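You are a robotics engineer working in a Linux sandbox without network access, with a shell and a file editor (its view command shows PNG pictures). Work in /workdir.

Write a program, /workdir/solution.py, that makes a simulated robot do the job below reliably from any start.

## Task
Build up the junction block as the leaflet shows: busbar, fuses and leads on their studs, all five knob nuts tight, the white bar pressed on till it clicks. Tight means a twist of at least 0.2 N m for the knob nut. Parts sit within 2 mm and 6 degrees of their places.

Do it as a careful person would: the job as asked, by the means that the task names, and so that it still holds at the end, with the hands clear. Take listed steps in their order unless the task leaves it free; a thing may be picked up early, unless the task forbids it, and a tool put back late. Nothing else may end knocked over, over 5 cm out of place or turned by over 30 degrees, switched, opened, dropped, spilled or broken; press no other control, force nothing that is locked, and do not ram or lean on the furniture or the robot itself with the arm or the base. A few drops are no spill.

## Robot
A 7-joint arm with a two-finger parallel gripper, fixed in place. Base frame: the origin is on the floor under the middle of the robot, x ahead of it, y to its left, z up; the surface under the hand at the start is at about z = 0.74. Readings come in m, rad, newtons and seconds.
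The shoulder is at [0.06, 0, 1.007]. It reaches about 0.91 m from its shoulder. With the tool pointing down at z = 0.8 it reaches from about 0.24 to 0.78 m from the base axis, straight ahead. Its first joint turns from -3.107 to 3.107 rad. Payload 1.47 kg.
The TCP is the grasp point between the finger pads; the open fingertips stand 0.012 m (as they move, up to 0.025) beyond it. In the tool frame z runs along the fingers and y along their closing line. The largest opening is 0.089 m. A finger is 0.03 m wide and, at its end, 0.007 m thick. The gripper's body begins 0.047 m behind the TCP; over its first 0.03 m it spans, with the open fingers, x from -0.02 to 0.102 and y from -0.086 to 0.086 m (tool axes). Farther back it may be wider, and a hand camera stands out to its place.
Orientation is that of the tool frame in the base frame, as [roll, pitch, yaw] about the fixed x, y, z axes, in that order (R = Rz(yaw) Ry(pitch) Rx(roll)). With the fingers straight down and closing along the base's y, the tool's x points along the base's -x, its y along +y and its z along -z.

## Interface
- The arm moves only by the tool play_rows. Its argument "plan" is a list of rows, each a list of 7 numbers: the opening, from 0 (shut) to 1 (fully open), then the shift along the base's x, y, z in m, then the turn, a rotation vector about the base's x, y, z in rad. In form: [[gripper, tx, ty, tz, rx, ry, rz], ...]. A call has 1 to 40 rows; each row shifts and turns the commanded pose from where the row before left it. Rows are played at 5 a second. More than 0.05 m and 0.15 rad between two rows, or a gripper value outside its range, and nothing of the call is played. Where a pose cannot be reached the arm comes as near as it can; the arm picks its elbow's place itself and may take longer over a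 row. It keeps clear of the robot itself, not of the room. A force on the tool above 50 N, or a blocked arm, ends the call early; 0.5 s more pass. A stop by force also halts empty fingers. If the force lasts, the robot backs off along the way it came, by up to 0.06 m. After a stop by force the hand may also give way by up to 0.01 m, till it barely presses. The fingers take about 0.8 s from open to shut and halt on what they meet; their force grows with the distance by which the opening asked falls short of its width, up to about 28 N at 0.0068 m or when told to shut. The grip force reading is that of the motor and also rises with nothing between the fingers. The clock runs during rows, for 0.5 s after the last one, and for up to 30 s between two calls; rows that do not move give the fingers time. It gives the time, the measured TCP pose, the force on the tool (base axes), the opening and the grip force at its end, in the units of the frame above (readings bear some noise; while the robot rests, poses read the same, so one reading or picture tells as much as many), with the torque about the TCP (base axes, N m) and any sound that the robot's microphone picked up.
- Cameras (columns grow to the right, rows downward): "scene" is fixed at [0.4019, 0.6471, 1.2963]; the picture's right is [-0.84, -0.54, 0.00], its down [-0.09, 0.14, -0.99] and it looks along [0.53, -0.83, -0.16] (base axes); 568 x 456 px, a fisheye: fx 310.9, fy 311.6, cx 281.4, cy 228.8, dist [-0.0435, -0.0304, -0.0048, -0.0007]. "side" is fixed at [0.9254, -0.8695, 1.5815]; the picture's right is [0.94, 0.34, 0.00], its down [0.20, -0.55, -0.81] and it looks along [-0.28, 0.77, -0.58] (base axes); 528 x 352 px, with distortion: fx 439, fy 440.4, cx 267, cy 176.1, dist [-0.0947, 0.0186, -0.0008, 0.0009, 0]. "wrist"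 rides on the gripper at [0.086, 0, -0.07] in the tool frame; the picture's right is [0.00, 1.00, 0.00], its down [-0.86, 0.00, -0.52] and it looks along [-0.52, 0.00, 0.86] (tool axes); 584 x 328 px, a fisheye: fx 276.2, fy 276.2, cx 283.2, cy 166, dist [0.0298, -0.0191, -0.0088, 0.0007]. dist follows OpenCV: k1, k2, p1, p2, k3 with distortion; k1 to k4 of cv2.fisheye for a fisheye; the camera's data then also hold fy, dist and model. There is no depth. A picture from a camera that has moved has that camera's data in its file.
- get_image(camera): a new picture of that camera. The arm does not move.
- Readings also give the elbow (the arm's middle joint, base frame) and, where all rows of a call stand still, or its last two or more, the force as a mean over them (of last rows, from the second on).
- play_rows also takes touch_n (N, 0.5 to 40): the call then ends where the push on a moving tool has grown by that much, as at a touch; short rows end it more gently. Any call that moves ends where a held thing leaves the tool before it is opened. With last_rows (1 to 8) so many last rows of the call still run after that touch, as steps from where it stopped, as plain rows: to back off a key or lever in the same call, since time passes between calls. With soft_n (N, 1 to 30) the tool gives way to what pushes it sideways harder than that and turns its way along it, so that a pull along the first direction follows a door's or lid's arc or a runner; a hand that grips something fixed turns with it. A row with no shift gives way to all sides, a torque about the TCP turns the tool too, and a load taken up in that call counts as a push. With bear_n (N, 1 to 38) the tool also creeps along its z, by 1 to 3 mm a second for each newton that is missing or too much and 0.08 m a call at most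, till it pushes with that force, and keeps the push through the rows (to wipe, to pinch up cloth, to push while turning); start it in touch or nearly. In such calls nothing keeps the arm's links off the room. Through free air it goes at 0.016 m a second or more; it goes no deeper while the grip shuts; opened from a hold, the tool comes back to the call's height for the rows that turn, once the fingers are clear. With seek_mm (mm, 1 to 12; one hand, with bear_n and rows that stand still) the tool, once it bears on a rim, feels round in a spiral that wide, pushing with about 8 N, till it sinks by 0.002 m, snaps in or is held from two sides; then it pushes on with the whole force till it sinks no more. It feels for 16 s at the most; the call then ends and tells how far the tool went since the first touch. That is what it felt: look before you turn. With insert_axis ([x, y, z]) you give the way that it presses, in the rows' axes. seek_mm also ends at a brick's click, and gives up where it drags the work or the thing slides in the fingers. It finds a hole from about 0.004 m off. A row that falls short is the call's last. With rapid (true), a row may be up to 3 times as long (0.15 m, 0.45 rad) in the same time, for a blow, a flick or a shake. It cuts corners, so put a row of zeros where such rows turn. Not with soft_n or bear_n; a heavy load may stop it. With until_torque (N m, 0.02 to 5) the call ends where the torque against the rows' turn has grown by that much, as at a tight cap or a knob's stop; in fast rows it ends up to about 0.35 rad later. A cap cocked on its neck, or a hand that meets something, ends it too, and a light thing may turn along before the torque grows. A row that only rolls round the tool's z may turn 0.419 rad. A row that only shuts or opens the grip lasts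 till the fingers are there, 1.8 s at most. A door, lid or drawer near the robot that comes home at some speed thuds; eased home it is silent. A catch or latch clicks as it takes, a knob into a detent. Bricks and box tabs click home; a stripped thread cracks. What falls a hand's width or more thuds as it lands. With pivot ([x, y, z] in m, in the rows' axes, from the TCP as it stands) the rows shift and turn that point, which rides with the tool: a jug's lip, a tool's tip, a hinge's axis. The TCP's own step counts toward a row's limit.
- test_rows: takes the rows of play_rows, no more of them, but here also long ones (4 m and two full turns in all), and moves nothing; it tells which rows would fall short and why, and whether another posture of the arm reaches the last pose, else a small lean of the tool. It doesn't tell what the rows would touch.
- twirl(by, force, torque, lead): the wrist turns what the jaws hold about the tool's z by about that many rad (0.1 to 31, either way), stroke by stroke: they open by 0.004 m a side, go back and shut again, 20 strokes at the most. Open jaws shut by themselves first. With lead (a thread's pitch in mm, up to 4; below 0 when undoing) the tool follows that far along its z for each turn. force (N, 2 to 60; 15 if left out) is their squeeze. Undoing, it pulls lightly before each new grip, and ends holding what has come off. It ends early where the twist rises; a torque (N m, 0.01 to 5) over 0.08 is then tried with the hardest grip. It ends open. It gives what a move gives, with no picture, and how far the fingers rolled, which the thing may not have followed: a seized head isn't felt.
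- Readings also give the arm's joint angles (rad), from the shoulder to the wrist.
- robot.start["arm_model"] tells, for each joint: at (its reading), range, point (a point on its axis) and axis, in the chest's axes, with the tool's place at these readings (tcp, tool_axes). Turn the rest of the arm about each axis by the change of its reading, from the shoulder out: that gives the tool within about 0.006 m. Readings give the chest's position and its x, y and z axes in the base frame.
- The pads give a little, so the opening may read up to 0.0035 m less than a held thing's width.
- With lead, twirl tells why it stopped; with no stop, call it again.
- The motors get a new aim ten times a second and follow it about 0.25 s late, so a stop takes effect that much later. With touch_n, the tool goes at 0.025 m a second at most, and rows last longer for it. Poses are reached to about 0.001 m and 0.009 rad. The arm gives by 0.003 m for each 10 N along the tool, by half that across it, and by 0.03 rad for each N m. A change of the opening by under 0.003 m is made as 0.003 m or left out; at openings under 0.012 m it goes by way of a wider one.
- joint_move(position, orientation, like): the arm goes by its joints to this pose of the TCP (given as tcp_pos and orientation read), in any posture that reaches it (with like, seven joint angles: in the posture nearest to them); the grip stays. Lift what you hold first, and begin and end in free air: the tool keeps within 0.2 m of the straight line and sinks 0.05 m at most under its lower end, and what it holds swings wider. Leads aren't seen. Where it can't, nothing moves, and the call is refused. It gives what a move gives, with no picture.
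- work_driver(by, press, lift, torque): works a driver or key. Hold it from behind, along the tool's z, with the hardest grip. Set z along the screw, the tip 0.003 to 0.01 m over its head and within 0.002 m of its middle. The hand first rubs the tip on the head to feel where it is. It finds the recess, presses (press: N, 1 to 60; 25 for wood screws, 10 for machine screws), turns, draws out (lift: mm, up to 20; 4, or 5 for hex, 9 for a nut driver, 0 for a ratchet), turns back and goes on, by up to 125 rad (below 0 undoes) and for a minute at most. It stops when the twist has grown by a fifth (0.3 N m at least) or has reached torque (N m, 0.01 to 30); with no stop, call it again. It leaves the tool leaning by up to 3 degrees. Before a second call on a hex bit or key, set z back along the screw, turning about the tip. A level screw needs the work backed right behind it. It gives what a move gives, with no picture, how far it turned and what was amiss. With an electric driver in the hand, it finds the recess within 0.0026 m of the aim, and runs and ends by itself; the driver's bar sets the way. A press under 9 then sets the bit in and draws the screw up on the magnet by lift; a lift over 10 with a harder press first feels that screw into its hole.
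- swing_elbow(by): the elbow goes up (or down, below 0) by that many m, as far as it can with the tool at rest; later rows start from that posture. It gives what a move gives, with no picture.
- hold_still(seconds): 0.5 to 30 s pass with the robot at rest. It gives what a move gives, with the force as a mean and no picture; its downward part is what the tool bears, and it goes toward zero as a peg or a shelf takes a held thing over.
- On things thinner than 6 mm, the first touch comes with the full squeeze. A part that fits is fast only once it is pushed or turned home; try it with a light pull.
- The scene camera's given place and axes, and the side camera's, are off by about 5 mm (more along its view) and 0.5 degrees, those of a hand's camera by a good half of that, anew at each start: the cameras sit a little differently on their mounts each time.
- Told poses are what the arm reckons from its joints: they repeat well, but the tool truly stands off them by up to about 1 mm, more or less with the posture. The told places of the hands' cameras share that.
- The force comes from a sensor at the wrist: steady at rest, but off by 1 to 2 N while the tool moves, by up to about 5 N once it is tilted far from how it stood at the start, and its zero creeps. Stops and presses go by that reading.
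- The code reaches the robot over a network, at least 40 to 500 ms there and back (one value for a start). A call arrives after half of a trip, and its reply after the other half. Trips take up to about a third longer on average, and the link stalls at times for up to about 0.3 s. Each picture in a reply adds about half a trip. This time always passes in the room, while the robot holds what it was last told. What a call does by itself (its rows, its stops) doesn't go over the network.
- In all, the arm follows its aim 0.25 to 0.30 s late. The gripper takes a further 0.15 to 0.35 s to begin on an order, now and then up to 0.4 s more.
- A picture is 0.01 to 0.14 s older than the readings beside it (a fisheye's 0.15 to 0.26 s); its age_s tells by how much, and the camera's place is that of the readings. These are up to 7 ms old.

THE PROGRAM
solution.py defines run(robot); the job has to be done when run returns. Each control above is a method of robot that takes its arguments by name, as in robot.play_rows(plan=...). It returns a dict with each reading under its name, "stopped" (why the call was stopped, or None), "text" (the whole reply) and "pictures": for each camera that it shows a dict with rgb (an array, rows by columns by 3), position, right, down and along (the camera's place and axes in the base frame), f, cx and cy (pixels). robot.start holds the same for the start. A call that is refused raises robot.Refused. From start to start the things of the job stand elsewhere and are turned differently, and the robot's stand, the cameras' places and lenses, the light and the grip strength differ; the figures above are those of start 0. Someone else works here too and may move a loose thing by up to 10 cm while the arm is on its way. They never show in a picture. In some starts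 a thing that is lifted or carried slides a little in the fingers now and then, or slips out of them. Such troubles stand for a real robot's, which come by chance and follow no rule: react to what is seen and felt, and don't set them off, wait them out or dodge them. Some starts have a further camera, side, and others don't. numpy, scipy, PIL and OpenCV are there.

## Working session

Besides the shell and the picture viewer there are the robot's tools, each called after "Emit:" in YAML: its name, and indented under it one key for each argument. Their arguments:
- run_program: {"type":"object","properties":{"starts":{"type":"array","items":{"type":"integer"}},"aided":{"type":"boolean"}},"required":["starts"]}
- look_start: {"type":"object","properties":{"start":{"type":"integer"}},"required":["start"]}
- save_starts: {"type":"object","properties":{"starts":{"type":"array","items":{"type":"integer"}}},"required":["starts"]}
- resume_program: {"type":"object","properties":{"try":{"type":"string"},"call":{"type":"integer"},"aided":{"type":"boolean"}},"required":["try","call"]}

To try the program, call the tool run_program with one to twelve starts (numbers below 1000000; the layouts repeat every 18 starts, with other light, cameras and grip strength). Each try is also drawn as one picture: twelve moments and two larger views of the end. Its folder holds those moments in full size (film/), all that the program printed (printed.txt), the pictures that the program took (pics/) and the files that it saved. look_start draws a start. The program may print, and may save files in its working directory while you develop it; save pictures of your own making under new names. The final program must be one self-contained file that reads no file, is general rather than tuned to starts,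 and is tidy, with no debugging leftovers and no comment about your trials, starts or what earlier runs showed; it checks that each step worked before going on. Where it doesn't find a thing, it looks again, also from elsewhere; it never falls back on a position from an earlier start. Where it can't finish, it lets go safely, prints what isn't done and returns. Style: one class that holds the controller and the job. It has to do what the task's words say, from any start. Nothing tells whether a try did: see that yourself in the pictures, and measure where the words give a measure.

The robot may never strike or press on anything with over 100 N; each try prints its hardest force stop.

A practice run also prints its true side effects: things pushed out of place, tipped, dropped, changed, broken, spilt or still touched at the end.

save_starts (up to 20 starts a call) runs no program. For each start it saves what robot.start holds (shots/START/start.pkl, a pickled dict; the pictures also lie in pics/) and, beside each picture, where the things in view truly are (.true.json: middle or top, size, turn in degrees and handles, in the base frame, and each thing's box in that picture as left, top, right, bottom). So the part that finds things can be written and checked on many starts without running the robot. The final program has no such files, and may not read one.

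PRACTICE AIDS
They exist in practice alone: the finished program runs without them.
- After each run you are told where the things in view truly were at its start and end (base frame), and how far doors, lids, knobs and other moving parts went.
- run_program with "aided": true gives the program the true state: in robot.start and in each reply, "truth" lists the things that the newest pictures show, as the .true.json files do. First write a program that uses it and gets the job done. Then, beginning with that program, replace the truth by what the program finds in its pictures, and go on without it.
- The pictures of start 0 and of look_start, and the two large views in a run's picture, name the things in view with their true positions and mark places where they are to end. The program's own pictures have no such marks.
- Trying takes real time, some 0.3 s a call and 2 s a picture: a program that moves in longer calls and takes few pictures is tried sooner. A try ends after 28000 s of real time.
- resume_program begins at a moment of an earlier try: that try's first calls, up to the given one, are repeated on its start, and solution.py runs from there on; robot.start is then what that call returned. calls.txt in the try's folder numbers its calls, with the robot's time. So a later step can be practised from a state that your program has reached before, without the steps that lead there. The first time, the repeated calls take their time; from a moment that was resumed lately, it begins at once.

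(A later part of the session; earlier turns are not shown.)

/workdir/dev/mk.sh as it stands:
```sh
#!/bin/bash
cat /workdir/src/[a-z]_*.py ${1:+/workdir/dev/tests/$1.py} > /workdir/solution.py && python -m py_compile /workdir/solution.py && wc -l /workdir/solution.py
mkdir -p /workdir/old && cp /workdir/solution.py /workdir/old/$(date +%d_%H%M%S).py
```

```bash
cd /workdir && dev/mk.sh && wc -l src/*.py solution.py && ls && cat src/a_geometry.py
```

```text
1763 /workdir/solution.py
   270 src/a_geometry.py
   257 src/b_vision.py
  1141 src/c_job.py
    95 src/z_dev.py
  1763 solution.py
  3526 total
__pycache__
dev
old
pics
runs
shots
solution.py
src
start0
v
"""Builds up the junction block: busbar, two fuses, three leads, five knob nuts, white bar.

Everything is found with the wrist camera, by comparing its pictures with solid models of the
things on the table. Lengths are in mm, angles in rad, and poses are 4 x 4 matrices.
"""
from collections import Counter
from itertools import islice, product
from types import SimpleNamespace as Record

import cv2
import numpy as np
from numpy import pi
from numpy.linalg import inv, norm
from scipy.spatial import cKDTree

# ---------------------------------------------------------------------------------------- poses


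def shift(x=0.0, y=0.0, z=0.0):
    pose = np.eye(4)
    pose[:3, 3] = x, y, z
    return pose


def turn(x=0.0, y=0.0, z=0.0):
    """The turn by the rotation vector (x, y, z)."""
    pose = np.eye(4)
    pose[:3, :3] = cv2.Rodrigues(np.array([x, y, z], float))[0]
    return pose


def about(point, rotation):
    return shift(*point) @ rotation @ shift(*-point)


def rotation_vector(pose):
    return cv2.Rodrigues(np.ascontiguousarray(pose[:3, :3]))[0].ravel()


def carried(pose, points):
    return np.asarray(points, float) @ pose[:3, :3].T + pose[:3, 3]


def bearing(vector):
    return np.arctan2(vector[1], vector[0])


def wrapped(angle):
    return (angle + pi) % (2 * pi) - pi


def tilt(pose):
    """The angle between the pose's z axis and the vertical."""
    return np.arccos(np.clip(pose[2, 2], -1, 1))


def list_angle(pose):
    """How far the pose is rolled about its own x axis from upright."""
    return np.arctan2(pose[2, 1], pose[2, 2])


def hand(heading, pitch=0.0):
    """The tool pointing down with its camera toward heading; pitch swings the fingers that way."""
    return turn(z=heading) @ turn(y=-pitch) @ np.diag([1.0, -1.0, -1.0, 1.0])


# --------------------------------------------------------------------------------------- solids

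# How each material may look in a picture that is balanced to make the mat look like MAT.
MAT = (70, 98, 84)
GREYS = [(12, 12, 12), (30, 31, 31), (52, 53, 55), (85, 85, 87), (130, 132, 134), (185, 188, 192),
         (240, 240, 240)]
LOOKS = {
    'mat': [MAT, (40, 58, 49), (105, 135, 120)],
    'black': GREYS[:3],
    'slate': GREYS[:4],
    'white': GREYS[3:],
    'steel': GREYS[2:],
    'yellow': [(200, 190, 60), (130, 118, 30), (235, 230, 120), (150, 115, 45), (66, 50, 20)],
    'blue': [(43, 70, 155), (25, 40, 90), (90, 120, 190)],
    'red': [(175, 58, 55), (100, 25, 22)],
    'green': [(45, 112, 64), (55, 160, 85), (105, 175, 125)],
    'copper': [(126, 65, 29), (215, 140, 80), (70, 40, 18), (150, 115, 45), (235, 230, 120)],
    'brass': [(150, 115, 45), (66, 50, 20), (130, 118, 30), (70, 40, 18)],
}
MATERIALS = [*LOOKS, 'any']
SAMPLES = sorted({rgb for looks in LOOKS.values() for rgb in looks})
SAMPLE_USE = np.array([[rgb in looks for looks in LOOKS.values()] for rgb in SAMPLES], np.float32)


def prism(bottom, top, material):
    """The convex solid between two polygons. With the material None it is a hole."""
    bottom, top = np.array(bottom, float), np.array(top, float)
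    n = len(bottom)
    i, j = np.arange(n), np.roll(np.arange(n), -1)
    corners = np.vstack([bottom, top])
    normals = np.vstack([np.cross(bottom[j] - bottom, top - bottom)]
                        + [np.cross(end[1] - end[0], end[2] - end[1]) for end in (bottom, top)])
    on_face = np.vstack([bottom, bottom[:1], top[:1]])
    outward = np.sign(((on_face - corners.mean(0)) * normals).sum(1))
    normals *= (outward / norm(normals, axis=1))[:, None]
    return Record(
        corners=corners, material=material,
        planes=np.c_[normals, -(normals * on_face).sum(1)],
        edges=np.vstack([np.c_[i, j], np.c_[i + n, j + n], np.c_[j, j + n]]),
        edge_faces=np.vstack([np.c_[i, np.full(n, n)], np.c_[i, np.full(n, n + 1)], np.c_[i, j]]))


def box(xs, ys, zs, material, inset=(0, 0)):
    """A box whose bottom and top may be drawn in all round."""
    (x0, x1), (y0, y1) = sorted(xs), sorted(ys)
    return prism(*[[(x0 + c, y0 + c, z), (x1 - c, y0 + c, z), (x1 - c, y1 - c, z),
                    (x0 + c, y1 - c, z)] for z, c in zip(zs, inset)], material)


def bevelled_box(xs, ys, zs, material, bevel):
    return [box(xs, ys, (zs[0], zs[1] - bevel), material),
            box(xs, ys, (zs[1] - bevel, zs[1]), material, (0, bevel))]


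def ring(radius, sides):
    angles = np.arange(sides) * 2 * pi / sides
    return radius * np.c_[np.cos(angles), np.sin(angles)]


def post(x, y, zs, radius, material, top_radius=None):
    """An upright cylinder or cone."""
    return prism(*[np.c_[ring(r, 24) + (x, y), np.full(24, z)]
                   for z, r in zip(zs, (radius, top_radius or radius))], material)


def rod(xs, z, radius, material, sides=24):
    """A cylinder along x."""
    return prism(*[np.c_[np.full(sides, x), ring(radius, sides) + (0, z)] for x in xs], material)


def between(a, b, spacing):
    """Evenly spread points on the lines from the points a to the points b."""
    count = int(np.ceil(np.max(norm(b - a, axis=-1)) / spacing))
    return (a + np.multiply.outer((np.arange(count) + 0.5) / count, b - a)).reshape(-1, 3)


def model(solids, spacing=3.0):
    """A shape: its solids, points on their edges for the camera and on their skin for the hand."""
    marks, skin = [], []
    for solid in solids:
        for (a, b), faces in zip(solid.corners[solid.edges], solid.planes[solid.edge_faces]):
            sharp = faces[0, :3] @ faces[1, :3] < 0.75
            if sharp or solid.material:
                marks += [[*point, *(b - a) / norm(b - a), *faces.ravel(), sharp,
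                           solid.material is None] for point in between(a, b, spacing / 2)]
        if solid.material:
            ends = np.array(np.split(solid.corners, 2)).swapaxes(0, 1)
            rims = np.vstack([ends, between(ends, np.roll(ends, 1, 0), spacing).reshape(-1, 2, 3)])
            skin += [rims.reshape(-1, 3), between(rims, rims.mean(0), 2 * spacing),
                     between(rims[:, 0], rims[:, 1], spacing)]
    skin = np.vstack(skin)
    skin = skin[np.unique((skin / spacing * 1.5).round(), axis=0, return_index=True)[1]]
    corners = np.vstack([solid.corners for solid in solids if solid.material])
    low, high = corners.min(0), corners.max(0)
    return Record(solids=solids, marks=np.array(marks), skin=skin, corners=corners, low=low,
                  high=high, middle=(low + high) / 2, radius=norm(high - low) / 2)


# --------------------------------------------------------------------------------------- things

DECK = 30.0     # the height of the block's top
CABLE = 6.3     # the leads' radius
STUDS = [(0, 55, 40), (0, 0, 40), (0, -55, 40), (-51, 55, 43), (-51, -55, 43)]


def block_model():
    """The origin lies on the table under the middle rear stud; x points away from the cradle."""
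    solids = [box((-153.6, 32.6), (-107.7, 107.7), (0, 7.6), 'white'),
              *bevelled_box((-73, 22.6), (-88, 88), (7.6, DECK), 'slate', 3),
              box((-144, -73), (-88, 88), (7.6, 20.6), 'slate'),
              box((-144, -128), (-88, 88), (20.6, 44.2), 'slate')]
    for x, y, seat in STUDS:
        solids += [post(x, y, (DECK, seat), 11, 'slate'),
                   post(x, y, (seat, seat + 13.2), 4, 'steel')]
    for side in (1, -1):
        solids += [box((-144, -128), (side * a, side * b), (44.2, 59), 'slate')
                   for a, b in ((7.25, 47.75), (62.25, 88))]
        solids += [post(-136, side * 77, (59, 66.2), 3.6, 'steel'),
                   post(-136, side * 77, (66.2, 70), 3.6, 'steel', 2)]
        solids += [post(x, side * 101.5, (7.6, 10.5), 3.5, 'slate') for x in (-147, 25.8)]
    return model(solids, 4.0)


def board_model():
    """The board on whose two ribs the busbar is laid out."""
    return model([box((-100, 100), (-47.5, 47.5), (0, 8), 'white'),
                  *[box((x - 4, x + 4), (-43.5, -9.5), (8, 18), 'white') for x in (-38, 38)],
                  *[post(x, 24.5, (8, 18), 3, 'white') for x in (-80, -40, 0, 40, 80)]])


def busbar_model():
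    return model([box((-67, 67), (-10, 10), (0, 3), 'copper')]
                 + [post(x, 0, (0, 3), 4.5, None) for x in (-55, 0, 55)])


def fuse_model(colour):
    solids = bevelled_box((-14, 14), (-9.5, 9.5), (0, 13.6), colour, 1.5)
    for side in (1, -1):
        solids += [box((side * 14, side * 20.7), (-7, 7), (3, 4.1), 'steel'),
                   post(side * 25.5, 0, (3, 4.1), 8.5, 'steel'),
                   post(side * 25.5, 0, (3, 4.1), 4.4, None)]
    return model(solids)


def lead_model(colour, length):
    """The origin lies under the middle of the ring; the cable runs along -x."""
    wedge = [[(x, -half, low), (x, half, low), (x, half, high), (x, -half, high)]
             for x, half, low, high in ((-12.5, 6.5, 0, 2.4), (-18, 3.2, 0.8, 11.8))]
    return model([post(0, 0, (0, 2.4), 9, 'steel'), post(0, 0, (0, 2.4), 4.35, None),
                  box((-12.5, -6.2), (-6.5, 6.5), (0, 2.4), 'steel'), prism(*wedge, 'steel'),
                  rod((-29.5, -18), 6.3, 6.3, 'steel', 6), rod((-51.7, -29.5), 6.3, 6.5, 'black'),
                  rod((16.5 - length, -51.7), 6.3, 6.3, colour),
                  rod((5.7 - length, 16.5 - length), 6.3, 6.3, 'white'),
                  rod((-length, 5.7 - length), 6.3, 6.3, colour)])


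def nut_model():
    return model([post(0, 0, (0, 4.8), 7.8, 'brass'), post(0, 0, (4.8, 15.8), 7.9, 'black', 8.9),
                  post(0, 0, (15.8, 26.3), 13.45, 'black'),
                  post(0, 0, (26.3, 27.5), 13.45, 'black', 12.4)])


def bar_model():
    return model([box((-88, 88), (-8, 8), (0, 14), 'white')]
                 + [post(x, 0, (0, 14), 3.9, None) for x in (-77, 77)])


def leaflet_model(material):
    """The origin lies in the middle of the foot of the printed face, which leans toward +x. The
    skin stands off, the more the higher, to keep the arm well away."""
    section = [(0, 0), (193, 0), (160, 265)]
    shape = model([prism(*[[(x, y, z) for x, z in section] for y in (-210, 210)], material)], 8.0)
    shape.skin += shape.skin[:, 2:] * (shape.skin * (0, 1 / 2500, 0) + (-0.1, 0, 0.06))
    return shape


TIP = 24.5      # how far the shut fingers stand out beyond the TCP
FULL_OPENING = 88.8


def tip_length(opening):
    return np.interp(opening, [31, 53, 70, 89], [TIP, 22.5, 18.7, 12.6])


def finger_boxes(opening):
    """Low and high corners of the boxes that make up the finger on the tool's +y side."""
    return np.array([[(-half, opening / 2, -47), (half, opening / 2 + thick, tip_length(opening) - back)]
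                     for half, thick, back in ((15, 7, 0), (15, 12.5, 13), (19, 22, 36), (20, 45, 52))])


def body_boxes(opening):
    """The same for the rest of the hand, with its camera."""
    half = 58 + 0.32 * opening
    return np.array([[(-20, 0, -77), (102, half, -47)], [(-45, 0, -130), (120, half, -77)],
                     [(-45, 0, -280), (45, 50, -130)]])


SHAPES = {'block': block_model(), 'board': board_model(), 'busbar': busbar_model(),
          'nut': nut_model(), 'bar': bar_model(),
          **{colour + ' fuse': fuse_model(colour) for colour in ('blue', 'yellow', 'green')},
          **{colour + ' lead': lead_model(colour, length)
             for colour, length in (('blue', 135.3), ('yellow', 135.3), ('red', 186.3))}}
TERMINAL = model(SHAPES['red lead'].solids[:4], 2.0)
```

```bash
cd /workdir && cat src/b_vision.py
```

```text
# --------------------------------------------------------------------------------------- vision


def project(view, points):
    """The pixels of points in a fisheye picture."""
    x, y, z = np.moveaxis(carried(inv(view.camera), points), -1, 0)
    across = np.hypot(x, y) + 1e-9
    angle = np.minimum(np.arctan2(across, z), 1.25)
    scale = angle * np.polyval([*view.dist[::-1], 1], angle * angle) / across
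    return np.stack([x * scale, y * scale], -1) * view.focal + view.centre


def in_picture(view, pixels):
    size = np.array(view.image.shape[1::-1])
    return (((pixels > 2) & (pixels < size - 3)).all(-1)
            & (norm((pixels - view.centre) / view.focal, axis=-1) < 1.0))


def sampled(view, pixels):
    return cv2.remap(view.image, pixels.astype(np.float32), None, cv2.INTER_CUBIC)


def material_odds(rgb):
    """For each pixel, how well it goes with each of the MATERIALS, from 0 to 1."""
    def features(colours):
        r, g, b = np.moveaxis(np.log(np.maximum(colours, 0, dtype=np.float32) + 10), -1, 0)
        return np.stack([r - g, b - g, (r + g + b) * 0.15], -1)

    seen, known = features(rgb), features(np.array(SAMPLES, np.float32))
    nearness = (2 * seen @ known.T - (known * known).sum(1)) / 0.012
    odds = np.exp(nearness - nearness.max(-1, keepdims=True))
    odds = odds @ SAMPLE_USE / odds.sum(-1, keepdims=True)
    return np.dstack([odds, np.ones_like(odds[..., 0])])


def grid(centre, half, step):
    """A level square of cells, on which pictures and models are compared."""
    count = 2 * int(half / step) + 1
    return Record(corner=np.array(centre[:2]) - count // 2 * step, z=centre[2], step=step,
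                  count=count)


def paint(area, eye, things, ground=-1):
    """The material that the things show in each cell of the area, as seen from the eye."""
    canvas = np.full((area.count, area.count), ground, np.int16)
    solids = [(carried(thing.pose, solid.corners), solid)
              for thing in things for solid in thing.shape.solids if solid.material]
    ceiling = eye[2] - 10
    for corners, solid in sorted(solids, key=lambda entry: entry[0][:, 2].max()):
        below = corners[:, 2] < ceiling
        if not below.all():
            a, b = np.moveaxis(corners[solid.edges[np.ptp(1 * below[solid.edges], 1) > 0]], 1, 0)
            corners = np.vstack([corners[below],
                                 a + (b - a) * (ceiling - a[:, 2:]) / (b - a)[:, 2:]])
        if below.any():
            flat = eye[:2] + (corners - eye)[:, :2] * (area.z - eye[2]) / (corners - eye)[:, 2:]
            cells = ((flat - area.corner) / area.step * 16).round().astype(np.int32)
            cv2.fillConvexPoly(canvas, cv2.convexHull(cells), MATERIALS.index(solid.material),
                               shift=4)
    return canvas


def evidence(view, area, known):
    """How much better each material explains each cell than the known things do, how well it
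    goes with the cell at all, and how sharply the cell is seen."""
    x, y = np.meshgrid(*(area.corner[:, None] + np.arange(area.count) * area.step))
    points, eye = np.dstack([x, y, np.full_like(x, area.z)]), view.camera[:3, 3]
    pixels = project(view, points)
    odds = material_odds(sampled(view, pixels))
    expected = paint(area, eye, known, MATERIALS.index('any'))
    gain = odds - np.take_along_axis(odds, expected[..., None], 2)
    seen = in_picture(view, pixels) & (paint(area, eye, [view.fingers]) < 0)
    sharpness = seen * (eye[2] - area.z) / norm(points - eye, axis=2) ** 3
    return gain, odds, sharpness.astype(np.float32)


def mosaic(views, area, known):
    """The gain and the odds of several views, merged, by the material's name."""
    total, weight = np.zeros((2, area.count, area.count, len(MATERIALS)), np.float32), 0
    for view in views:
        gain, odds, sharpness = evidence(view, area, known)
        total, weight = total + np.stack([gain, odds]) * sharpness[..., None], weight + sharpness
    return [dict(zip(MATERIALS, np.moveaxis(layers, 2, 0) / np.maximum(weight, 1e-12)))
            for layers in total]


def blobs(area, mask, width):
    """The outlines of the patches of a mask that are at least so wide, the largest first."""
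    kernel = cv2.getStructuringElement(cv2.MORPH_ELLIPSE, (int(width / area.step) | 1,) * 2)
    mask = cv2.morphologyEx(mask.astype(np.uint8), cv2.MORPH_CLOSE, np.ones((3, 3)))
    mask = cv2.morphologyEx(mask, cv2.MORPH_OPEN, kernel)
    found = cv2.findContours(mask, cv2.RETR_EXTERNAL, cv2.CHAIN_APPROX_NONE)[0]
    return [(outline[:, 0] * area.step + area.corner).astype(np.float32)
            for outline in sorted(found, key=cv2.contourArea, reverse=True)]


def match(shape, poses, span, step, views, known):
    """Slides the shape, in each of the poses, up to span over the table, and returns the place that
    explains the views best: its pose, its score, the part of its silhouette that is news and the
    part that has the right colour."""
    slack = int(span / step)
    centre = np.mean([carried(pose, shape.middle) for pose in poses], 0)
    inner = grid(centre, 1.4 * shape.radius + 15, step)
    outer = grid(centre, (inner.count // 2 + slack + 0.5) * step, step)
    layers = []
    for view in views:
        if in_picture(view, project(view, carried(poses[0], shape.corners))).any():
            gain, odds, sharpness = evidence(view, outer, known)
            weight = (sharpness > 0) * sharpness.max()
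            layers.append((view.camera[:3, 3], gain * weight[..., None], odds, weight))
    results = []
    for pose in poses if layers else []:
        scores, stamps = np.zeros((2 * slack + 1,) * 2), []
        for eye, gain, _, _ in layers:
            stamps.append(paint(inner, eye, [Record(shape=shape, pose=pose)]))
            for material in np.unique(stamps[-1])[1:]:
                stamp = np.uint8(stamps[-1] == material)
                x, y, w, h = cv2.boundingRect(stamp)
                scores += cv2.matchTemplate(
                    gain[y:y + h + 2 * slack, x:x + w + 2 * slack, material].astype(np.float32),
                    np.float32(stamp[y:y + h, x:x + w]), cv2.TM_CCORR)
        row, column = np.unravel_index(scores.argmax(), scores.shape)
        size, right = 1e-12, 0
        for (_, _, odds, weight), stamp in zip(layers, stamps):
            y, x = np.nonzero(stamp >= 0)
            size += weight[y + row, x + column].sum()
            right += weight[y + row, x + column] @ odds[y + row, x + column, stamp[y, x]]
        results.append(Record(pose=shift((column - slack) * step, (row - slack) * step) @ pose,
                              score=scores.max() * step ** 2, news=scores.max() / size,
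                              right=right / size))
    return sorted(results, key=lambda result: -result.score)


def hidden(points, eye, things):
    """Which points the things hide from the eye."""
    def crossing(solid):
        start, slope = local @ solid.planes[:, :3].T + solid.planes[:, 3], ray @ solid.planes[:, :3].T
        reach = -start / np.where(abs(slope) < 1e-9, 1e-9, slope)
        return (np.where(slope < 0, reach, 0).max(1).clip(0),
                np.where(slope >= 0, reach, length[:, None]).min(1))

    result, length = np.zeros(len(points), bool), norm(eye - points, axis=1)
    for thing in things:
        local = carried(inv(thing.pose), points)
        ray = (carried(inv(thing.pose), eye) - local) / length[:, None]
        along = ((thing.shape.middle - local) * ray).sum(1).clip(0)
        if norm(local + ray * along[:, None] - thing.shape.middle, axis=1).min() > thing.shape.radius:
            continue
        holes = [crossing(solid) for solid in thing.shape.solids if not solid.material]
        for enter, leave in (crossing(solid) for solid in thing.shape.solids if solid.material):
            blocked = leave - enter > 0.2
            for opens, closes in holes:
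                blocked &= (opens - enter > 0.2) | (leave - closes > 0.2)
            result |= blocked
    return result


def visible_marks(view, thing, known):
    """The points on the thing's edges that show in the view, and the edges' directions."""
    marks, eye = thing.shape.marks, view.camera[:3, 3]
    first, second = (marks[:, 6:14].reshape(-1, 2, 4) @ (inv(thing.pose) @ [*eye, 1]) > 0).T
    marks = marks[(first != second) | (marks[:, 14] > 0) & (first | (marks[:, 15] > 0))]
    marks = marks[in_picture(view, project(view, carried(thing.pose, marks[:, :3])))]
    if len(marks):
        marks = marks[~hidden(carried(thing.pose, marks[:, :3]), eye, [thing, view.fingers, *known])]
    return marks[:, :6]


def edge_offsets(view, pixels, normals, search):
    """How far along the normals the picture's edges lie from the pixels, and how clear they are."""
    steps = np.arange(-search - 1, search + 1.01, 0.5)
    lines = pixels[:, None] + steps[:, None] * normals[:, None]
    sideways = normals[:, None, ::-1] * [-1, 1]
    profile = np.mean([sampled(view, lines + side * sideways) for side in (-1, 0, 1)], 0).clip(0)
    slope, light_slope = (norm(p[:, 2:] - p[:, :-2], axis=2) for p in (profile, profile ** 2.2))
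    peaks = (slope[:, 1:-1] >= slope[:, :-2]) & (slope[:, 1:-1] > slope[:, 2:])
    merit = peaks * slope[:, 1:-1] * np.exp(-0.7 * (steps[2:-2] / search) ** 2)
    row, best = np.arange(len(pixels)), merit.argmax(1) + 1
    strength = slope[row, best] * (merit.max(1) > 0)
    # Blur acts on light, not on pixel values, so the edge lies where the light changes fastest.
    for _ in range(2):
        best += light_slope[row[:, None], best[:, None] + [-1, 0, 1]].argmax(1) - 1
        best = best.clip(1, slope.shape[1] - 2)
    before, at, after = (light_slope[row, best + k] for k in (-1, 0, 1))
    fraction = 0.25 * (before - after) / np.minimum(before - 2 * at + after, -1e-6)
    return steps[best + 1] + fraction.clip(-0.3, 0.3), np.minimum(strength / 15, 1) * (strength > 4)


def fit_edges(shape, pose, views, known, freedom, axes=None, mount_freedom=(1e-6,) * 6,
              searches=(4, 3, 2, 1.5)):
    """Moves the shape till its edges lie on those in the views. The freedoms tell how far it may
    be off along and about the axes, and how far the camera may be off on its mount. Returns the
    pose, the correction of the mount and the part of the edges that was found."""
    axes = shift(*carried(pose, shape.middle)) if axes is None else axes
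    stiffness = 1 / np.r_[freedom, mount_freedom] ** 2
    sights = [(view, visible_marks(view, Record(shape=shape, pose=pose), known)) for view in views]
    sights = [(view, marks) for view, marks in sights if len(marks)]
    state, fit = np.zeros(12), Record(pose=pose, mount=np.eye(4), support=0.0)
    for search in searches if sights else []:
        rows = []
        for view, marks in sights:
            view = Record(**{**vars(view), 'camera': view.camera @ fit.mount})
            points = carried(fit.pose, marks[:, :3])
            pixels = project(view, points)
            motion = np.dstack([project(view, points + 0.1 * axis) - pixels for axis in np.eye(3)]) * 10
            normals = np.einsum('nij,nj->ni', motion, marks[:, 3:] @ fit.pose[:3, :3].T)[:, ::-1] * [-1, 1]
            normals /= norm(normals, axis=1, keepdims=True) + 1e-12
            pull = np.einsum('ni,nij->nj', normals, motion)
            levers = [sign * part @ frame[:3, :3] for frame, sign in ((axes, 1), (view.camera, -1))
                      for part in (pull, np.cross(points - frame[:3, 3], pull))]
            rows.append(np.column_stack([*levers, *edge_offsets(view, pixels, normals, search)]))
        rows = np.vstack(rows)
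        lever, offsets, clarity, change = rows[:, :12], rows[:, 12], rows[:, 13], np.zeros(12)
        for _ in range(6):
            weight = clarity / (1 + ((offsets - lever @ change) / (0.3 * search)) ** 2) ** 2
            change = np.linalg.solve(lever.T @ (lever * weight[:, None]) + np.diag(stiffness),
                                     lever.T @ (weight * offsets) - stiffness * state)
        state += change
        fit = Record(pose=axes @ shift(*state[:3]) @ turn(*state[3:6]) @ inv(axes) @ pose,
                     mount=shift(*state[6:9]) @ turn(*state[9:]),
                     support=np.mean(clarity * (abs(offsets - lever @ change) < 0.7)))
    return fit


def with_true_roll(pose, views, known, doubt):
    """The pose of a lead, rolled about its cable till its ring lies as the views show it."""
    def merit(trial):
        fit = fit_edges(TERMINAL, trial, views, known, (1, 1, 1, 0.02, 0.02, 0.02), searches=(3, 2, 1.5))
        fill = match(TERMINAL, [fit.pose], 1, 1, views, [])
        return (fit.support + fill[0].right if fill and fill[0].right > 0.2 else 0) + doubt * (trial is pose)

    axis = np.array([0, 0, CABLE])
    return max([pose, *(pose @ about(axis, turn(x=k * pi / 9)) for k in range(1, 18))], key=merit)


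def make_view(picture, tool, opening, balance, mount):
    """A picture with its camera, and the fingers that stand in its way."""
    camera = np.eye(4)
    camera[:3] = np.c_[picture['right'], picture['down'], picture['along'],
                       1000 * np.array(picture['position'])]
    solids = [box(corners[:, 0], side * corners[:, 1], corners[:, 2], 'any')
              for corners in finger_boxes(opening + 1) for side in (1, -1)]
    fingers = Record(pose=tool, shape=Record(solids=solids, middle=np.zeros(3), radius=150))
    return Record(image=cv2.GaussianBlur(np.float32(picture['rgb']), (0, 0), 0.5) * balance,
                  camera=camera @ mount, fingers=fingers, dist=picture['dist'],
                  focal=np.array([picture['f'], picture['fy']]),
                  centre=np.array([picture['cx'], picture['cy']]))


def colour_balance(views):
    """The gains for red, green and blue that make the mat look like MAT."""
    pixels = np.vstack([view.image[::4, ::4].reshape(-1, 3) for view in views])
    red, green, blue = pixels.T
    greenish = (green > 1.15 * red) & (green > 0.95 * blue) & (green > 35)
    return np.float32(MAT / np.median(pixels[greenish], 0))
```

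```bash
cd /workdir && sed -n 1,420p src/c_job.py
```

```text
# ------------------------------------------------------------------------------------------ job

SHOULDER = np.array([60.0, 0.0, 1007.0])
ARM_REACH = 645.0       # from the shoulder to the wrist, with the elbow not quite straight
WRIST = (247.0, 76.0)   # how far the wrist lies behind the TCP, and off the tool's axis
ROLL_LIMIT = 2.7        # of the camera, either way from pointing away from the shoulder
PITCH_LIMITS = (-0.52, 1.08)
THREAD = 1.25           # the studs' pitch
STROKE = 4.9            # one turn of the wrist on a nut

# The leaflet's steps in their order: each part and its place in the block's frame.
STEPS = [('busbar', shift(0, 0, 40) @ turn(z=pi / 2)),
         ('blue fuse', shift(-25.5, -55, 40)), ('yellow fuse', shift(-25.5, 55, 40)),
         ('blue lead', shift(-51, -55, 44.7)), ('yellow lead', shift(-51, 55, 44.7)),
         ('red lead', shift(0, 0, 43.5)),
         ('nut', shift(0, 55, 44.3)), ('nut', shift(0, 0, 46)), ('nut', shift(0, -55, 44.3)),
         ('nut', shift(-51, 55, 47.2)), ('nut', shift(-51, -55, 47.2)),
         ('bar', shift(-136, 0, 59) @ turn(z=pi / 2))]
BUILT_UP = model([box((-70, 20), (-75, 75), (30, 82), 'any'),      # the room that the parts will take
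                  box((-195, -70), (-70, 70), (0, 66), 'any')], 6.0)

# Holds on the parts: the width in the jaws, the point that is gripped and how far the fingertips
# pass it. The second group is for parts that lie on their side or back.
HOLDS = {name: Record(width=width, point=point, depth=depth) for name, width, point, depth in [
    ('busbar', 20, (0, 0, 1.5), 4), ('fuse', 19, (0, 0, 6.8), 1.8), ('lead', 13, (-44, 0, 6.3), 4.8),
    ('nut', 26.6, (0, 0, 20.5), 4.5), ('bar', 16, (0, 0, 7), 4),
    ('nut neck', 16, (0, 0, 4), 3.5), ('nut ends', 27.5, (0, 0, 13.7), 4.5), ('fuse tabs', 68, (0, 0, 3.5), 3),
    ('fuse side', 13.6, (0, 0, 6.8), 1.8), ('bar side', 14, (0, 0, 7), 4),
    ('busbar side', 3, (0, 0, 1.5), 2)]}

# For each kind of part:
#   others: further places along the part to grip it by
#   floors: how far over its underside the fingertips stay, in a deep and in a shallow grip
#   turns: the number of its turns onto itself about the vertical
#   lists: the rolls about its length at which it can lie
#   hover: how far over its place it hangs clear of the studs
#   rest: how far over its place it may come to rest once it is on them
KINDS = {
    'busbar': Record(others=(-25, 25, -60, 60), floors=(-2.7, 0.5), turns=2,
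                     lists=(0, 0.8, -0.8, pi / 2), hover=21, rest=5.5),
    'fuse': Record(others=(-8, 8), floors=(1.3, 8.8), turns=2,
                   lists=(0, pi / 2, -pi / 2, pi), hover=20, rest=5.5),
    'lead': Record(others=(12, -25, -55, -83, -134), floors=(1.3,), turns=1,
                   lists=np.arange(-2, 4) * pi / 3, hover=22, rest=4.5),
    'nut': Record(floors=(1.3, 10.3), turns=24, hover=16, rest=12),
    'bar': Record(others=(-65, -35, 35, 65), floors=(1.3, 8.8), turns=2,
                  lists=(0, pi / 2), hover=18, rest=8),
}
PITCHES = (0, 0.3, -0.3, 0.55, 0.8, 1.0)
SKEWS = (0, -0.35, 0.35, -0.65, 0.65, -0.9, 0.9)
NUDGES = [(0, 0), (0, 0), (0.9, 0), (-0.9, 0), (0, 0.9), (0, -0.9)]

LYING = (3, 3, 1e-3, 1e-4, 1e-4, 0.05)      # how far a pose may be off, for fit_edges
LOOSE = (3, 3, 3, 0.1, 0.1, 0.1)
MOUNT = (3, 3, 3, 0.005, 0.005, 0.005)
SETTLED = (0.5, 0.5, 1e-3, 1e-4, 1e-4, 0.002)
GRIPPED = (0.6, 0.2, 0.02, 0.003, 0.003, 0.003)
FIRM = (0.1, 0.2, 0.02, 0.003, 0.003, 0.003)


def telling_materials(name):
    return {'block': ['slate'], 'board': ['white'], 'busbar': ['copper'], 'bar': ['white'],
            'nut': ['black', 'brass']}.get(name, name.split()[:1])


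def lowest(thing):
    return carried(thing.pose, thing.shape.corners)[:, 2].min()


def middle(thing):
    return carried(thing.pose, thing.shape.middle)


def moved(thing, pose):
    return Record(**{**vars(thing), 'pose': pose})


def is_on_stud(part, place):
    return (part.name == 'nut' and norm((part.pose - place)[:2, 3]) < 4 and tilt(part.pose) < 0.25
            and part.pose[2, 3] < place[2, 3] + 12)


def resting(shape, attitude, x, y, z):
    """The pose of the shape in that attitude, with its middle over (x, y), standing at height z."""
    centre = carried(attitude, shape.middle)
    return shift(x - centre[0], y - centre[1], z - carried(attitude, shape.corners)[:, 2].min()) @ attitude


def half_turn(shape, axis):
    return about(shape.middle, turn(*pi * np.array(axis)))


def rolled(shape, roll):
    """The attitude of the shape, rolled so about its length, with both of its ends on the ground."""
    x, _, z = carried(turn(x=roll), shape.corners).T
    rise = z[x < shape.middle[0]].min() - z[x > shape.middle[0]].min()
    return turn(y=-rise / np.ptp(x)) @ turn(x=roll)


def ways_to_grip(part):
    """Lists of ways to take the part as it lies. Those of the first list bring it on, to its place or
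    toward upright. The others, ever more awkward, serve to move it to where one of those can be had."""
    name, pose, floors = part.name.split()[-1], part.pose, part.kind.floors

    def ways(hold, headings, pitches=PITCHES, asides=(0,), alongs=(0,), skews=(0,), floors=floors[:1]):
        return [Record(hold=HOLDS[hold], heading=heading, pitch=pitch, aside=aside, along=along,
                       skew=skew, floor=floor,
                       rank=(abs(pitch) > 0.6) + 2 * (np.ceil(abs(skew) / 0.7) + (floor > floors[0])))
                for heading, pitch, aside, along, skew, floor
                in product(headings, pitches, asides, alongs, skews, floors)]

    if name != 'nut':
        roll, headings = list_angle(pose), bearing(pose[:, 0]) + np.array([0, pi])
        hold = name + ' side' if 1 < abs(roll) < 2 and name + ' side' in HOLDS else name
        alongs = [along for along in part.kind.others if HOLDS[hold].point[0] + along > part.shape.low[0]]
        rest = ways(hold, headings, alongs=(0, *alongs), skews=SKEWS, floors=floors)
        if abs(roll) < 1 or name in ('bar', 'busbar'):
            best = ways(hold, headings[:part.kind.turns], (0,))
        elif name == 'lead':
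            best = []
        else:
            best = ways('fuse tabs', headings[:1 + (abs(roll) > 2)] - np.sign(roll) * pi / 2, (-0.25,), (-6,))
    else:
        all_round = bearing(pose[:, 2]) + np.arange(24) * pi / 12
        headings = all_round if np.sin(tilt(pose)) < 0.15 else all_round[::12]
        if tilt(pose) < 0.7:
            best, rest = ways('nut', headings, (0,)), ways('nut', all_round, asides=(0, -7, 7))
        elif tilt(pose) > 2.3:
            best = ways('nut neck', headings, PITCH_LIMITS[:1], (-4, -9))
            rest = ways('nut neck', all_round, asides=(-4, -9))
        else:
            best = ways('nut', headings[:1], [max(PITCH_LIMITS[1] - 0.05 - tilt(pose), PITCH_LIMITS[0])])
            rest = [way for hold, across in (('nut', 0), ('nut ends', pi / 2)) for way in ways(
                hold, headings + across, asides=(0, -10, 10), skews=SKEWS[:5], floors=floors)]
    return [best] + [[way for way in rest if way.rank == rank] for rank in range(8)]


def arm_state(tool):
    """The tool's azimuth, radius and height round the shoulder, its roll and its lean."""
    offset = tool[:3, 3] - SHOULDER
    local = turn(z=-bearing(offset)) @ tool
    axis = np.cross([0, 0, -1], local[:3, 2])
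    lean = axis / (norm(axis) + 1e-12) * (pi - tilt(tool))
    roll = bearing((turn(*-lean) @ local)[:3, 0])
    return np.array([bearing(offset), norm(offset[:2]), tool[2, 3], roll, *lean[:2]])


def arm_pose(azimuth, radius, z, roll, lean_x, lean_y):
    return (shift(*SHOULDER[:2]) @ turn(z=azimuth) @ shift(radius, 0, z) @ turn(lean_x, lean_y)
            @ hand(roll))


def wrist(tool):
    side = carried(inv(tool), SHOULDER)[:2]
    return carried(tool, [*side / norm(side) * WRIST[1], -WRIST[0]])


def in_reach(tool):
    return 230 < norm(wrist(tool) - SHOULDER) < ARM_REACH - 2 and abs(arm_state(tool)[3]) < ROLL_LIMIT


def overreach(tool):
    """The level shift by which the wrist lies beyond the arm's reach."""
    x, y, z = wrist(tool) - SHOULDER
    return max(1 - np.sqrt(max(ARM_REACH ** 2 - z ** 2, 0)) / np.hypot(x, y), 0) * np.array([x, y, 0])


def drawn_in(tool):
    return shift(*-overreach(tool)) @ tool


def leaned_in(tool, pivot, headway):
    """The pose, leaned about the pivot as far as it takes for it to be reached with room to rise."""
    lean = np.cross(overreach(shift(z=headway) @ tool), [0, 0, 1]) / (wrist(tool) - pivot)[2]
    return about(pivot, turn(*lean)) @ tool


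def straight(start, end, step, angle=0.14):
    """Poses from start to end, at most step and angle apart."""
    move, rotation = end[:3, 3] - start[:3, 3], rotation_vector(end @ inv(start))
    count = max(1, int(np.ceil(max(norm(move) / step, norm(rotation) / angle))))
    return [shift(*part * move) @ about(start[:3, 3], turn(*part * rotation)) @ start
            for part in np.arange(1, count + 1) / count]


def box_distance(points, low, high):
    outside = np.maximum(np.maximum(low - points, points - high), 0)
    return np.sqrt(np.einsum('ij,ij->i', outside, outside).min(initial=1e4))


class JunctionBlockJob:
    """Moves the arm, keeps track of the things on the table and does the leaflet's steps.

    A step that meets a setback raises RuntimeError; the part is then looked for and taken anew.
    """

    def __init__(self, robot):
        self.robot = robot
        self.heard = ''                 # the sounds since the last part was picked up
        self.note(robot.start)
        self.aim = self.tool            # the commanded pose
        self.opening = FULL_OPENING     # the commanded opening
        self.balance = np.ones(3, np.float32)
        self.mount = np.eye(4)          # from the camera's told place to its true one
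        self.camera_on_tool = inv(self.tool) @ self.view_of(robot.start).camera
        self.table_z = 740.0
        self.table = self.block = None
        self.things = []                # all that stands on the table
        self.held = None                # the part in the jaws; its grip is its pose in the tool
        self.to_do = list(STEPS)

    # ------------------------------------------------------------------------------------ moving

    def note(self, reply):
        roll, pitch, yaw = reply['orientation']
        self.tool = (shift(*1000 * np.array(reply['tcp_pos'])) @ turn(z=yaw) @ turn(y=pitch)
                     @ turn(x=roll))
        self.width = 1000 * reply['grip_width']
        self.heard += reply.get('text', '').partition('heard:')[2].partition('\n')[0]
        self.reply = reply

    def play(self, poses, still=0, **options):
        """Moves the tool through the poses and tells whether it got to the last."""
        poses = [self.aim, *poses]
        poses += poses[-1:] * still
        for first in range(0, len(poses) - 1, 40):
            batch = poses[first:first + 41]
            self.note(self.robot.play_rows(plan=self.rows(batch), **options))
            if self.reply['stopped'] or 'out of reach' in self.reply['text']:
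                self.aim = self.tool
                return False
            self.aim = batch[-1]
        return True

    def rows(self, poses):
        return [[float(value) for value in (self.opening / FULL_OPENING, *(b - a)[:3, 3] / 1000,
                                            *rotation_vector(b @ inv(a)))]
                for a, b in zip(poses, poses[1:])]

    def glide(self, goal, way=None):
        """Moves through free air, straight or along the way, and makes sure that it arrives."""
        for tolerance in (2, 2, 3, 4):
            if not self.play(way or straight(self.aim, goal, 15), still=2):
                raise RuntimeError(f'a move ended early ({self.reply["stopped"] or "out of reach"})')
            # An error comes partly from friction in the joints, which the next move clears, and
            # partly from contacts, which leave the commanded pose uncertain.
            error = inv(self.aim) @ self.tool
            move, rotation = error[:3, 3], rotation_vector(error)
            arrived = max(norm(move), 100 * norm(rotation)) < tolerance
            share = 0.3 if arrived else 0.55
            self.aim, way = self.aim @ shift(*share * move) @ turn(*share * rotation), None
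            if arrived:
                return
        raise RuntimeError('the arm does not follow')

    def rise(self, height):
        self.glide(drawn_in(shift(z=height) @ self.aim))

    def bear(self, force, rows):
        """Pushes down with that force for a while and eases off."""
        for push in (force, 1):
            self.play([], still=rows, bear_n=push)
        self.aim = shift(z=self.tool[2, 3] - self.aim[2, 3]) @ self.aim

    def lower(self, goal, beyond, touch):
        """Goes down to the goal and so far beyond, or till it touches; tells how far over the goal
        it stopped."""
        near, end = (shift(z=min(z, self.aim[2, 3] - goal[2, 3])) @ goal for z in (10 - beyond, -beyond))
        if not self.play(straight(self.aim, near, 5) + straight(near, end, 2), touch_n=touch):
            self.aim = shift(z=self.tool[2, 3] - goal[2, 3]) @ goal
        return self.aim[2, 3] - goal[2, 3]

    def set_opening(self, opening):
        self.opening = min(opening, FULL_OPENING)
        self.play([], still=2)

    def cloud(self, without=None):
        """Points on the skin of all that the hand has to keep clear of."""
        points = np.vstack([np.zeros((0, 3))] + [carried(thing.pose, thing.shape.skin)
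                                                 for thing in self.known(without, self.held)])
        return points[points[:, 2] > self.table_z + 1]

    def clearance(self, tool, opening, cloud, load=None):
        """How near the hand in that pose, with the part in it, comes to the points."""
        points = carried(inv(tool), cloud)
        gap = norm(cloud - wrist(tool), axis=1).min(initial=200) - 55
        if load:
            gap = min(gap, box_distance(carried(inv(load.grip), points), load.shape.low, load.shape.high))
        points[:, 1] = abs(points[:, 1])
        points = points[(points[:, 1] < 130) & (abs(points[:, 0] - 40) < 120)]
        return min(gap, *(box_distance(points, *corners)
                          for corners in (*finger_boxes(opening), *body_boxes(opening))))

    def headroom(self, tool, opening):
        """How far the hand's body and the wrist stay over the table."""
        corners = [corner for low, high in body_boxes(opening) for corner in product(
            (low[0], high[0]), (-high[1], high[1]), (low[2], high[2]))]
        return min(carried(tool, corners)[:, 2].min(), wrist(tool)[2] - 55) - self.table_z

    def routes(self, goal):
        """Ways to the goal, up, round the shoulder and down, that keep clear of everything."""
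        start, end, cloud = arm_state(self.aim), arm_state(goal), self.cloud()
        if start[3] * self.reply['joint angles'][6] > 1:
            start[3] -= np.sign(start[3]) * 2 * pi
        # Empty fingers come to their new opening on the way.
        openings = [self.width] if self.held else np.linspace(self.opening, self.width, 3)

        def leg(a, b, fineness=1):
            d = b - a
            count = int(np.ceil(fineness * max(norm([d[0] * max(a[1], b[1]), d[1], d[2]]) / 40,
                                               (abs(d[0] + d[3]) + norm(d[4:]) * (1 + abs(d[0]))) / 0.14)))
            return [drawn_in(arm_pose(*a + d * (i + 1) / count)) for i in range(count)]

        def is_free(tool):
            loads = [Record(pose=tool @ self.held.grip, shape=self.held.shape)] if self.held else []
            return (self.headroom(tool, max(openings)) > 30
                    and carried(tool, (0, 0, TIP))[2] > self.table_z + 42
                    and all(lowest(load) > self.table_z + 38 for load in loads)
                    and all(self.clearance(tool, opening, cloud, self.held) > 7
                            for opening in {round(opening) for opening in openings}))

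        for radius, rise in product((900, 520, 420), (0, 15, 30, 50, 80, 120, 170, 230)):
            floor = min(start[2], end[2]) + rise
            stops = [[state[0], r, max(state[2], floor), *state[3:]] for state, r in (
                (start, start[1]), (start, min(start[1], radius)),
                (end, min(end[1], radius)), (end, end[1]))]
            stops = np.array([start, *stops, end])
            if is_free(drawn_in(arm_pose(*stops[1]))) and all(
                    is_free(tool) for a, b in zip(stops[1:4], stops[2:5]) for tool in leg(a, b, 2)) and all(
                    self.clearance(tool, openings[0], cloud) > 1 for tool in leg(stops[4], end, 4)):
                yield [tool for a, b in zip(stops, stops[1:]) for tool in leg(a, b)] or [goal]

    def travel(self, goal, then=None):
        """Goes to the goal if there is a way to it, and on from it to then; tells if there was."""
        for way in islice(self.routes(goal), 3):
            trial = [self.aim, *way[::-1][::len(way) // 36 + 1][::-1], goal if then is None else then]
            if 'would fall short' not in self.robot.test_rows(plan=self.rows(trial)):
                self.glide(goal, way)
                return True
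        return False

    def unwind(self):
        """Brings the empty arm back to its usual posture if its joints have wound up."""
        joints, azimuth = self.reply['joint angles'], arm_state(self.aim)[0]
        if abs(joints[2]) > 1.4 or abs(joints[4]) > 1.6:
            goal = arm_pose(azimuth, 440, self.table_z + 330, 0, 0, 0)
            if not self.travel(goal):
                self.play(straight(self.aim, shift(z=150) @ self.aim, 30))
            self.note(self.robot.joint_move(position=(goal[:3, 3] / 1000).tolist(),
                                            orientation=[pi, 0.0, float(azimuth)],
                                            like=[float(azimuth), 0.0, 0.0, 1.9, 0.0, 1.4, 0.0]))
            trace('unwind', joints, self.reply['joint angles'], self)
            self.aim = self.tool

    # ----------------------------------------------------------------------------------- looking

    def view_of(self, reply):
        return make_view(reply['pictures']['wrist'], self.tool, self.width, self.balance, self.mount)

    def look(self):
        return self.view_of(self.robot.get_image(camera='wrist'))

    def known(self, *without):
        return [thing for thing in self.things if all(thing is not other for other in without)]

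    def scenery(self, *without):
        return [self.table, *self.known(*without)]

    def look_around(self):
        """Pictures of the whole table, from high up."""
        self.opening, views = FULL_OPENING, []
        stops = list(zip(np.radians(np.arange(-72, 73, 24)), [0.9, 0.6] * 4))
        for azimuth, lean in stops if arm_state(self.aim)[0] < 0 else stops[::-1]:
            self.unwind()
            if self.travel(arm_pose(azimuth, 440, self.table_z + 330, 0, 0, -lean)):
                views.append(self.look())
        return views

    def look_at(self, target, count, distance, without=None):
        """Pictures of a point from so many sides."""
        self.opening, views, cloud = FULL_OPENING, [], self.cloud()
        choices = []
        for roll, pitch, farther in product(np.arange(-2.4, 2.5, 0.4), (0, 0.3, 0.6, 0.9), (1, 1.25, 1.6)):
            tool = hand(bearing(target - SHOULDER) + roll, pitch)
            camera = tool @ self.camera_on_tool
            tool = shift(*target - carried(camera, (0, 0, distance * farther))) @ tool
            eye = carried(tool, self.camera_on_tool[:3, 3])
            if in_reach(tool) and self.clearance(tool, FULL_OPENING, cloud) > 20:
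                covered = hidden(target + np.c_[ring(10, 6), np.zeros(6)], eye, self.known(without))
                choices.append(Record(tool=tool, ray=camera[:3, 2], roll=roll,
                                      cost=pitch + 2 * (farther - 1) + 4 * covered.mean()))
        rays = []
        while choices and len(views) < count:
            roll = arm_state(self.aim)[3]
            choices.sort(key=lambda choice: choice.cost + 0.15 * abs(choice.roll - roll) + sum(
                5 * max(0.75 - norm(choice.ray - ray), 0) for ray in rays))
            choice = choices.pop(0)
            if self.travel(choice.tool):
                views.append(self.look())
                rays.append(choice.ray)
        return views

    def look_over_block(self):
        return self.look_at(carried(self.block.pose, (-50, 0, 40)), 4, 210, self.block)

    def add(self, name, shape, pose):
        self.things.append(Record(name=name, shape=shape, pose=pose, kind=KINDS.get(name.split()[-1]),
                                  grip=None, misses=[], setbacks=0, done=False))
        return self.things[-1]

    def supports(self, name, spots, without):
        """The heights at which a part may lie over the spots: on the table or on what stands there."""
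        heights = {0, 18} if name == 'busbar' else {0}
        for thing in self.known(without):
            for solid in thing.shape.solids:
                corners = np.float32(carried(thing.pose, solid.corners))
                outline = cv2.convexHull(corners[:, :2].copy())
                if solid.material and any(cv2.pointPolygonTest(outline, (float(x), float(y)), True) > -18
                                          for x, y, *_ in spots):
                    heights.add(round(corners[:, 2].max() - self.table_z))
```

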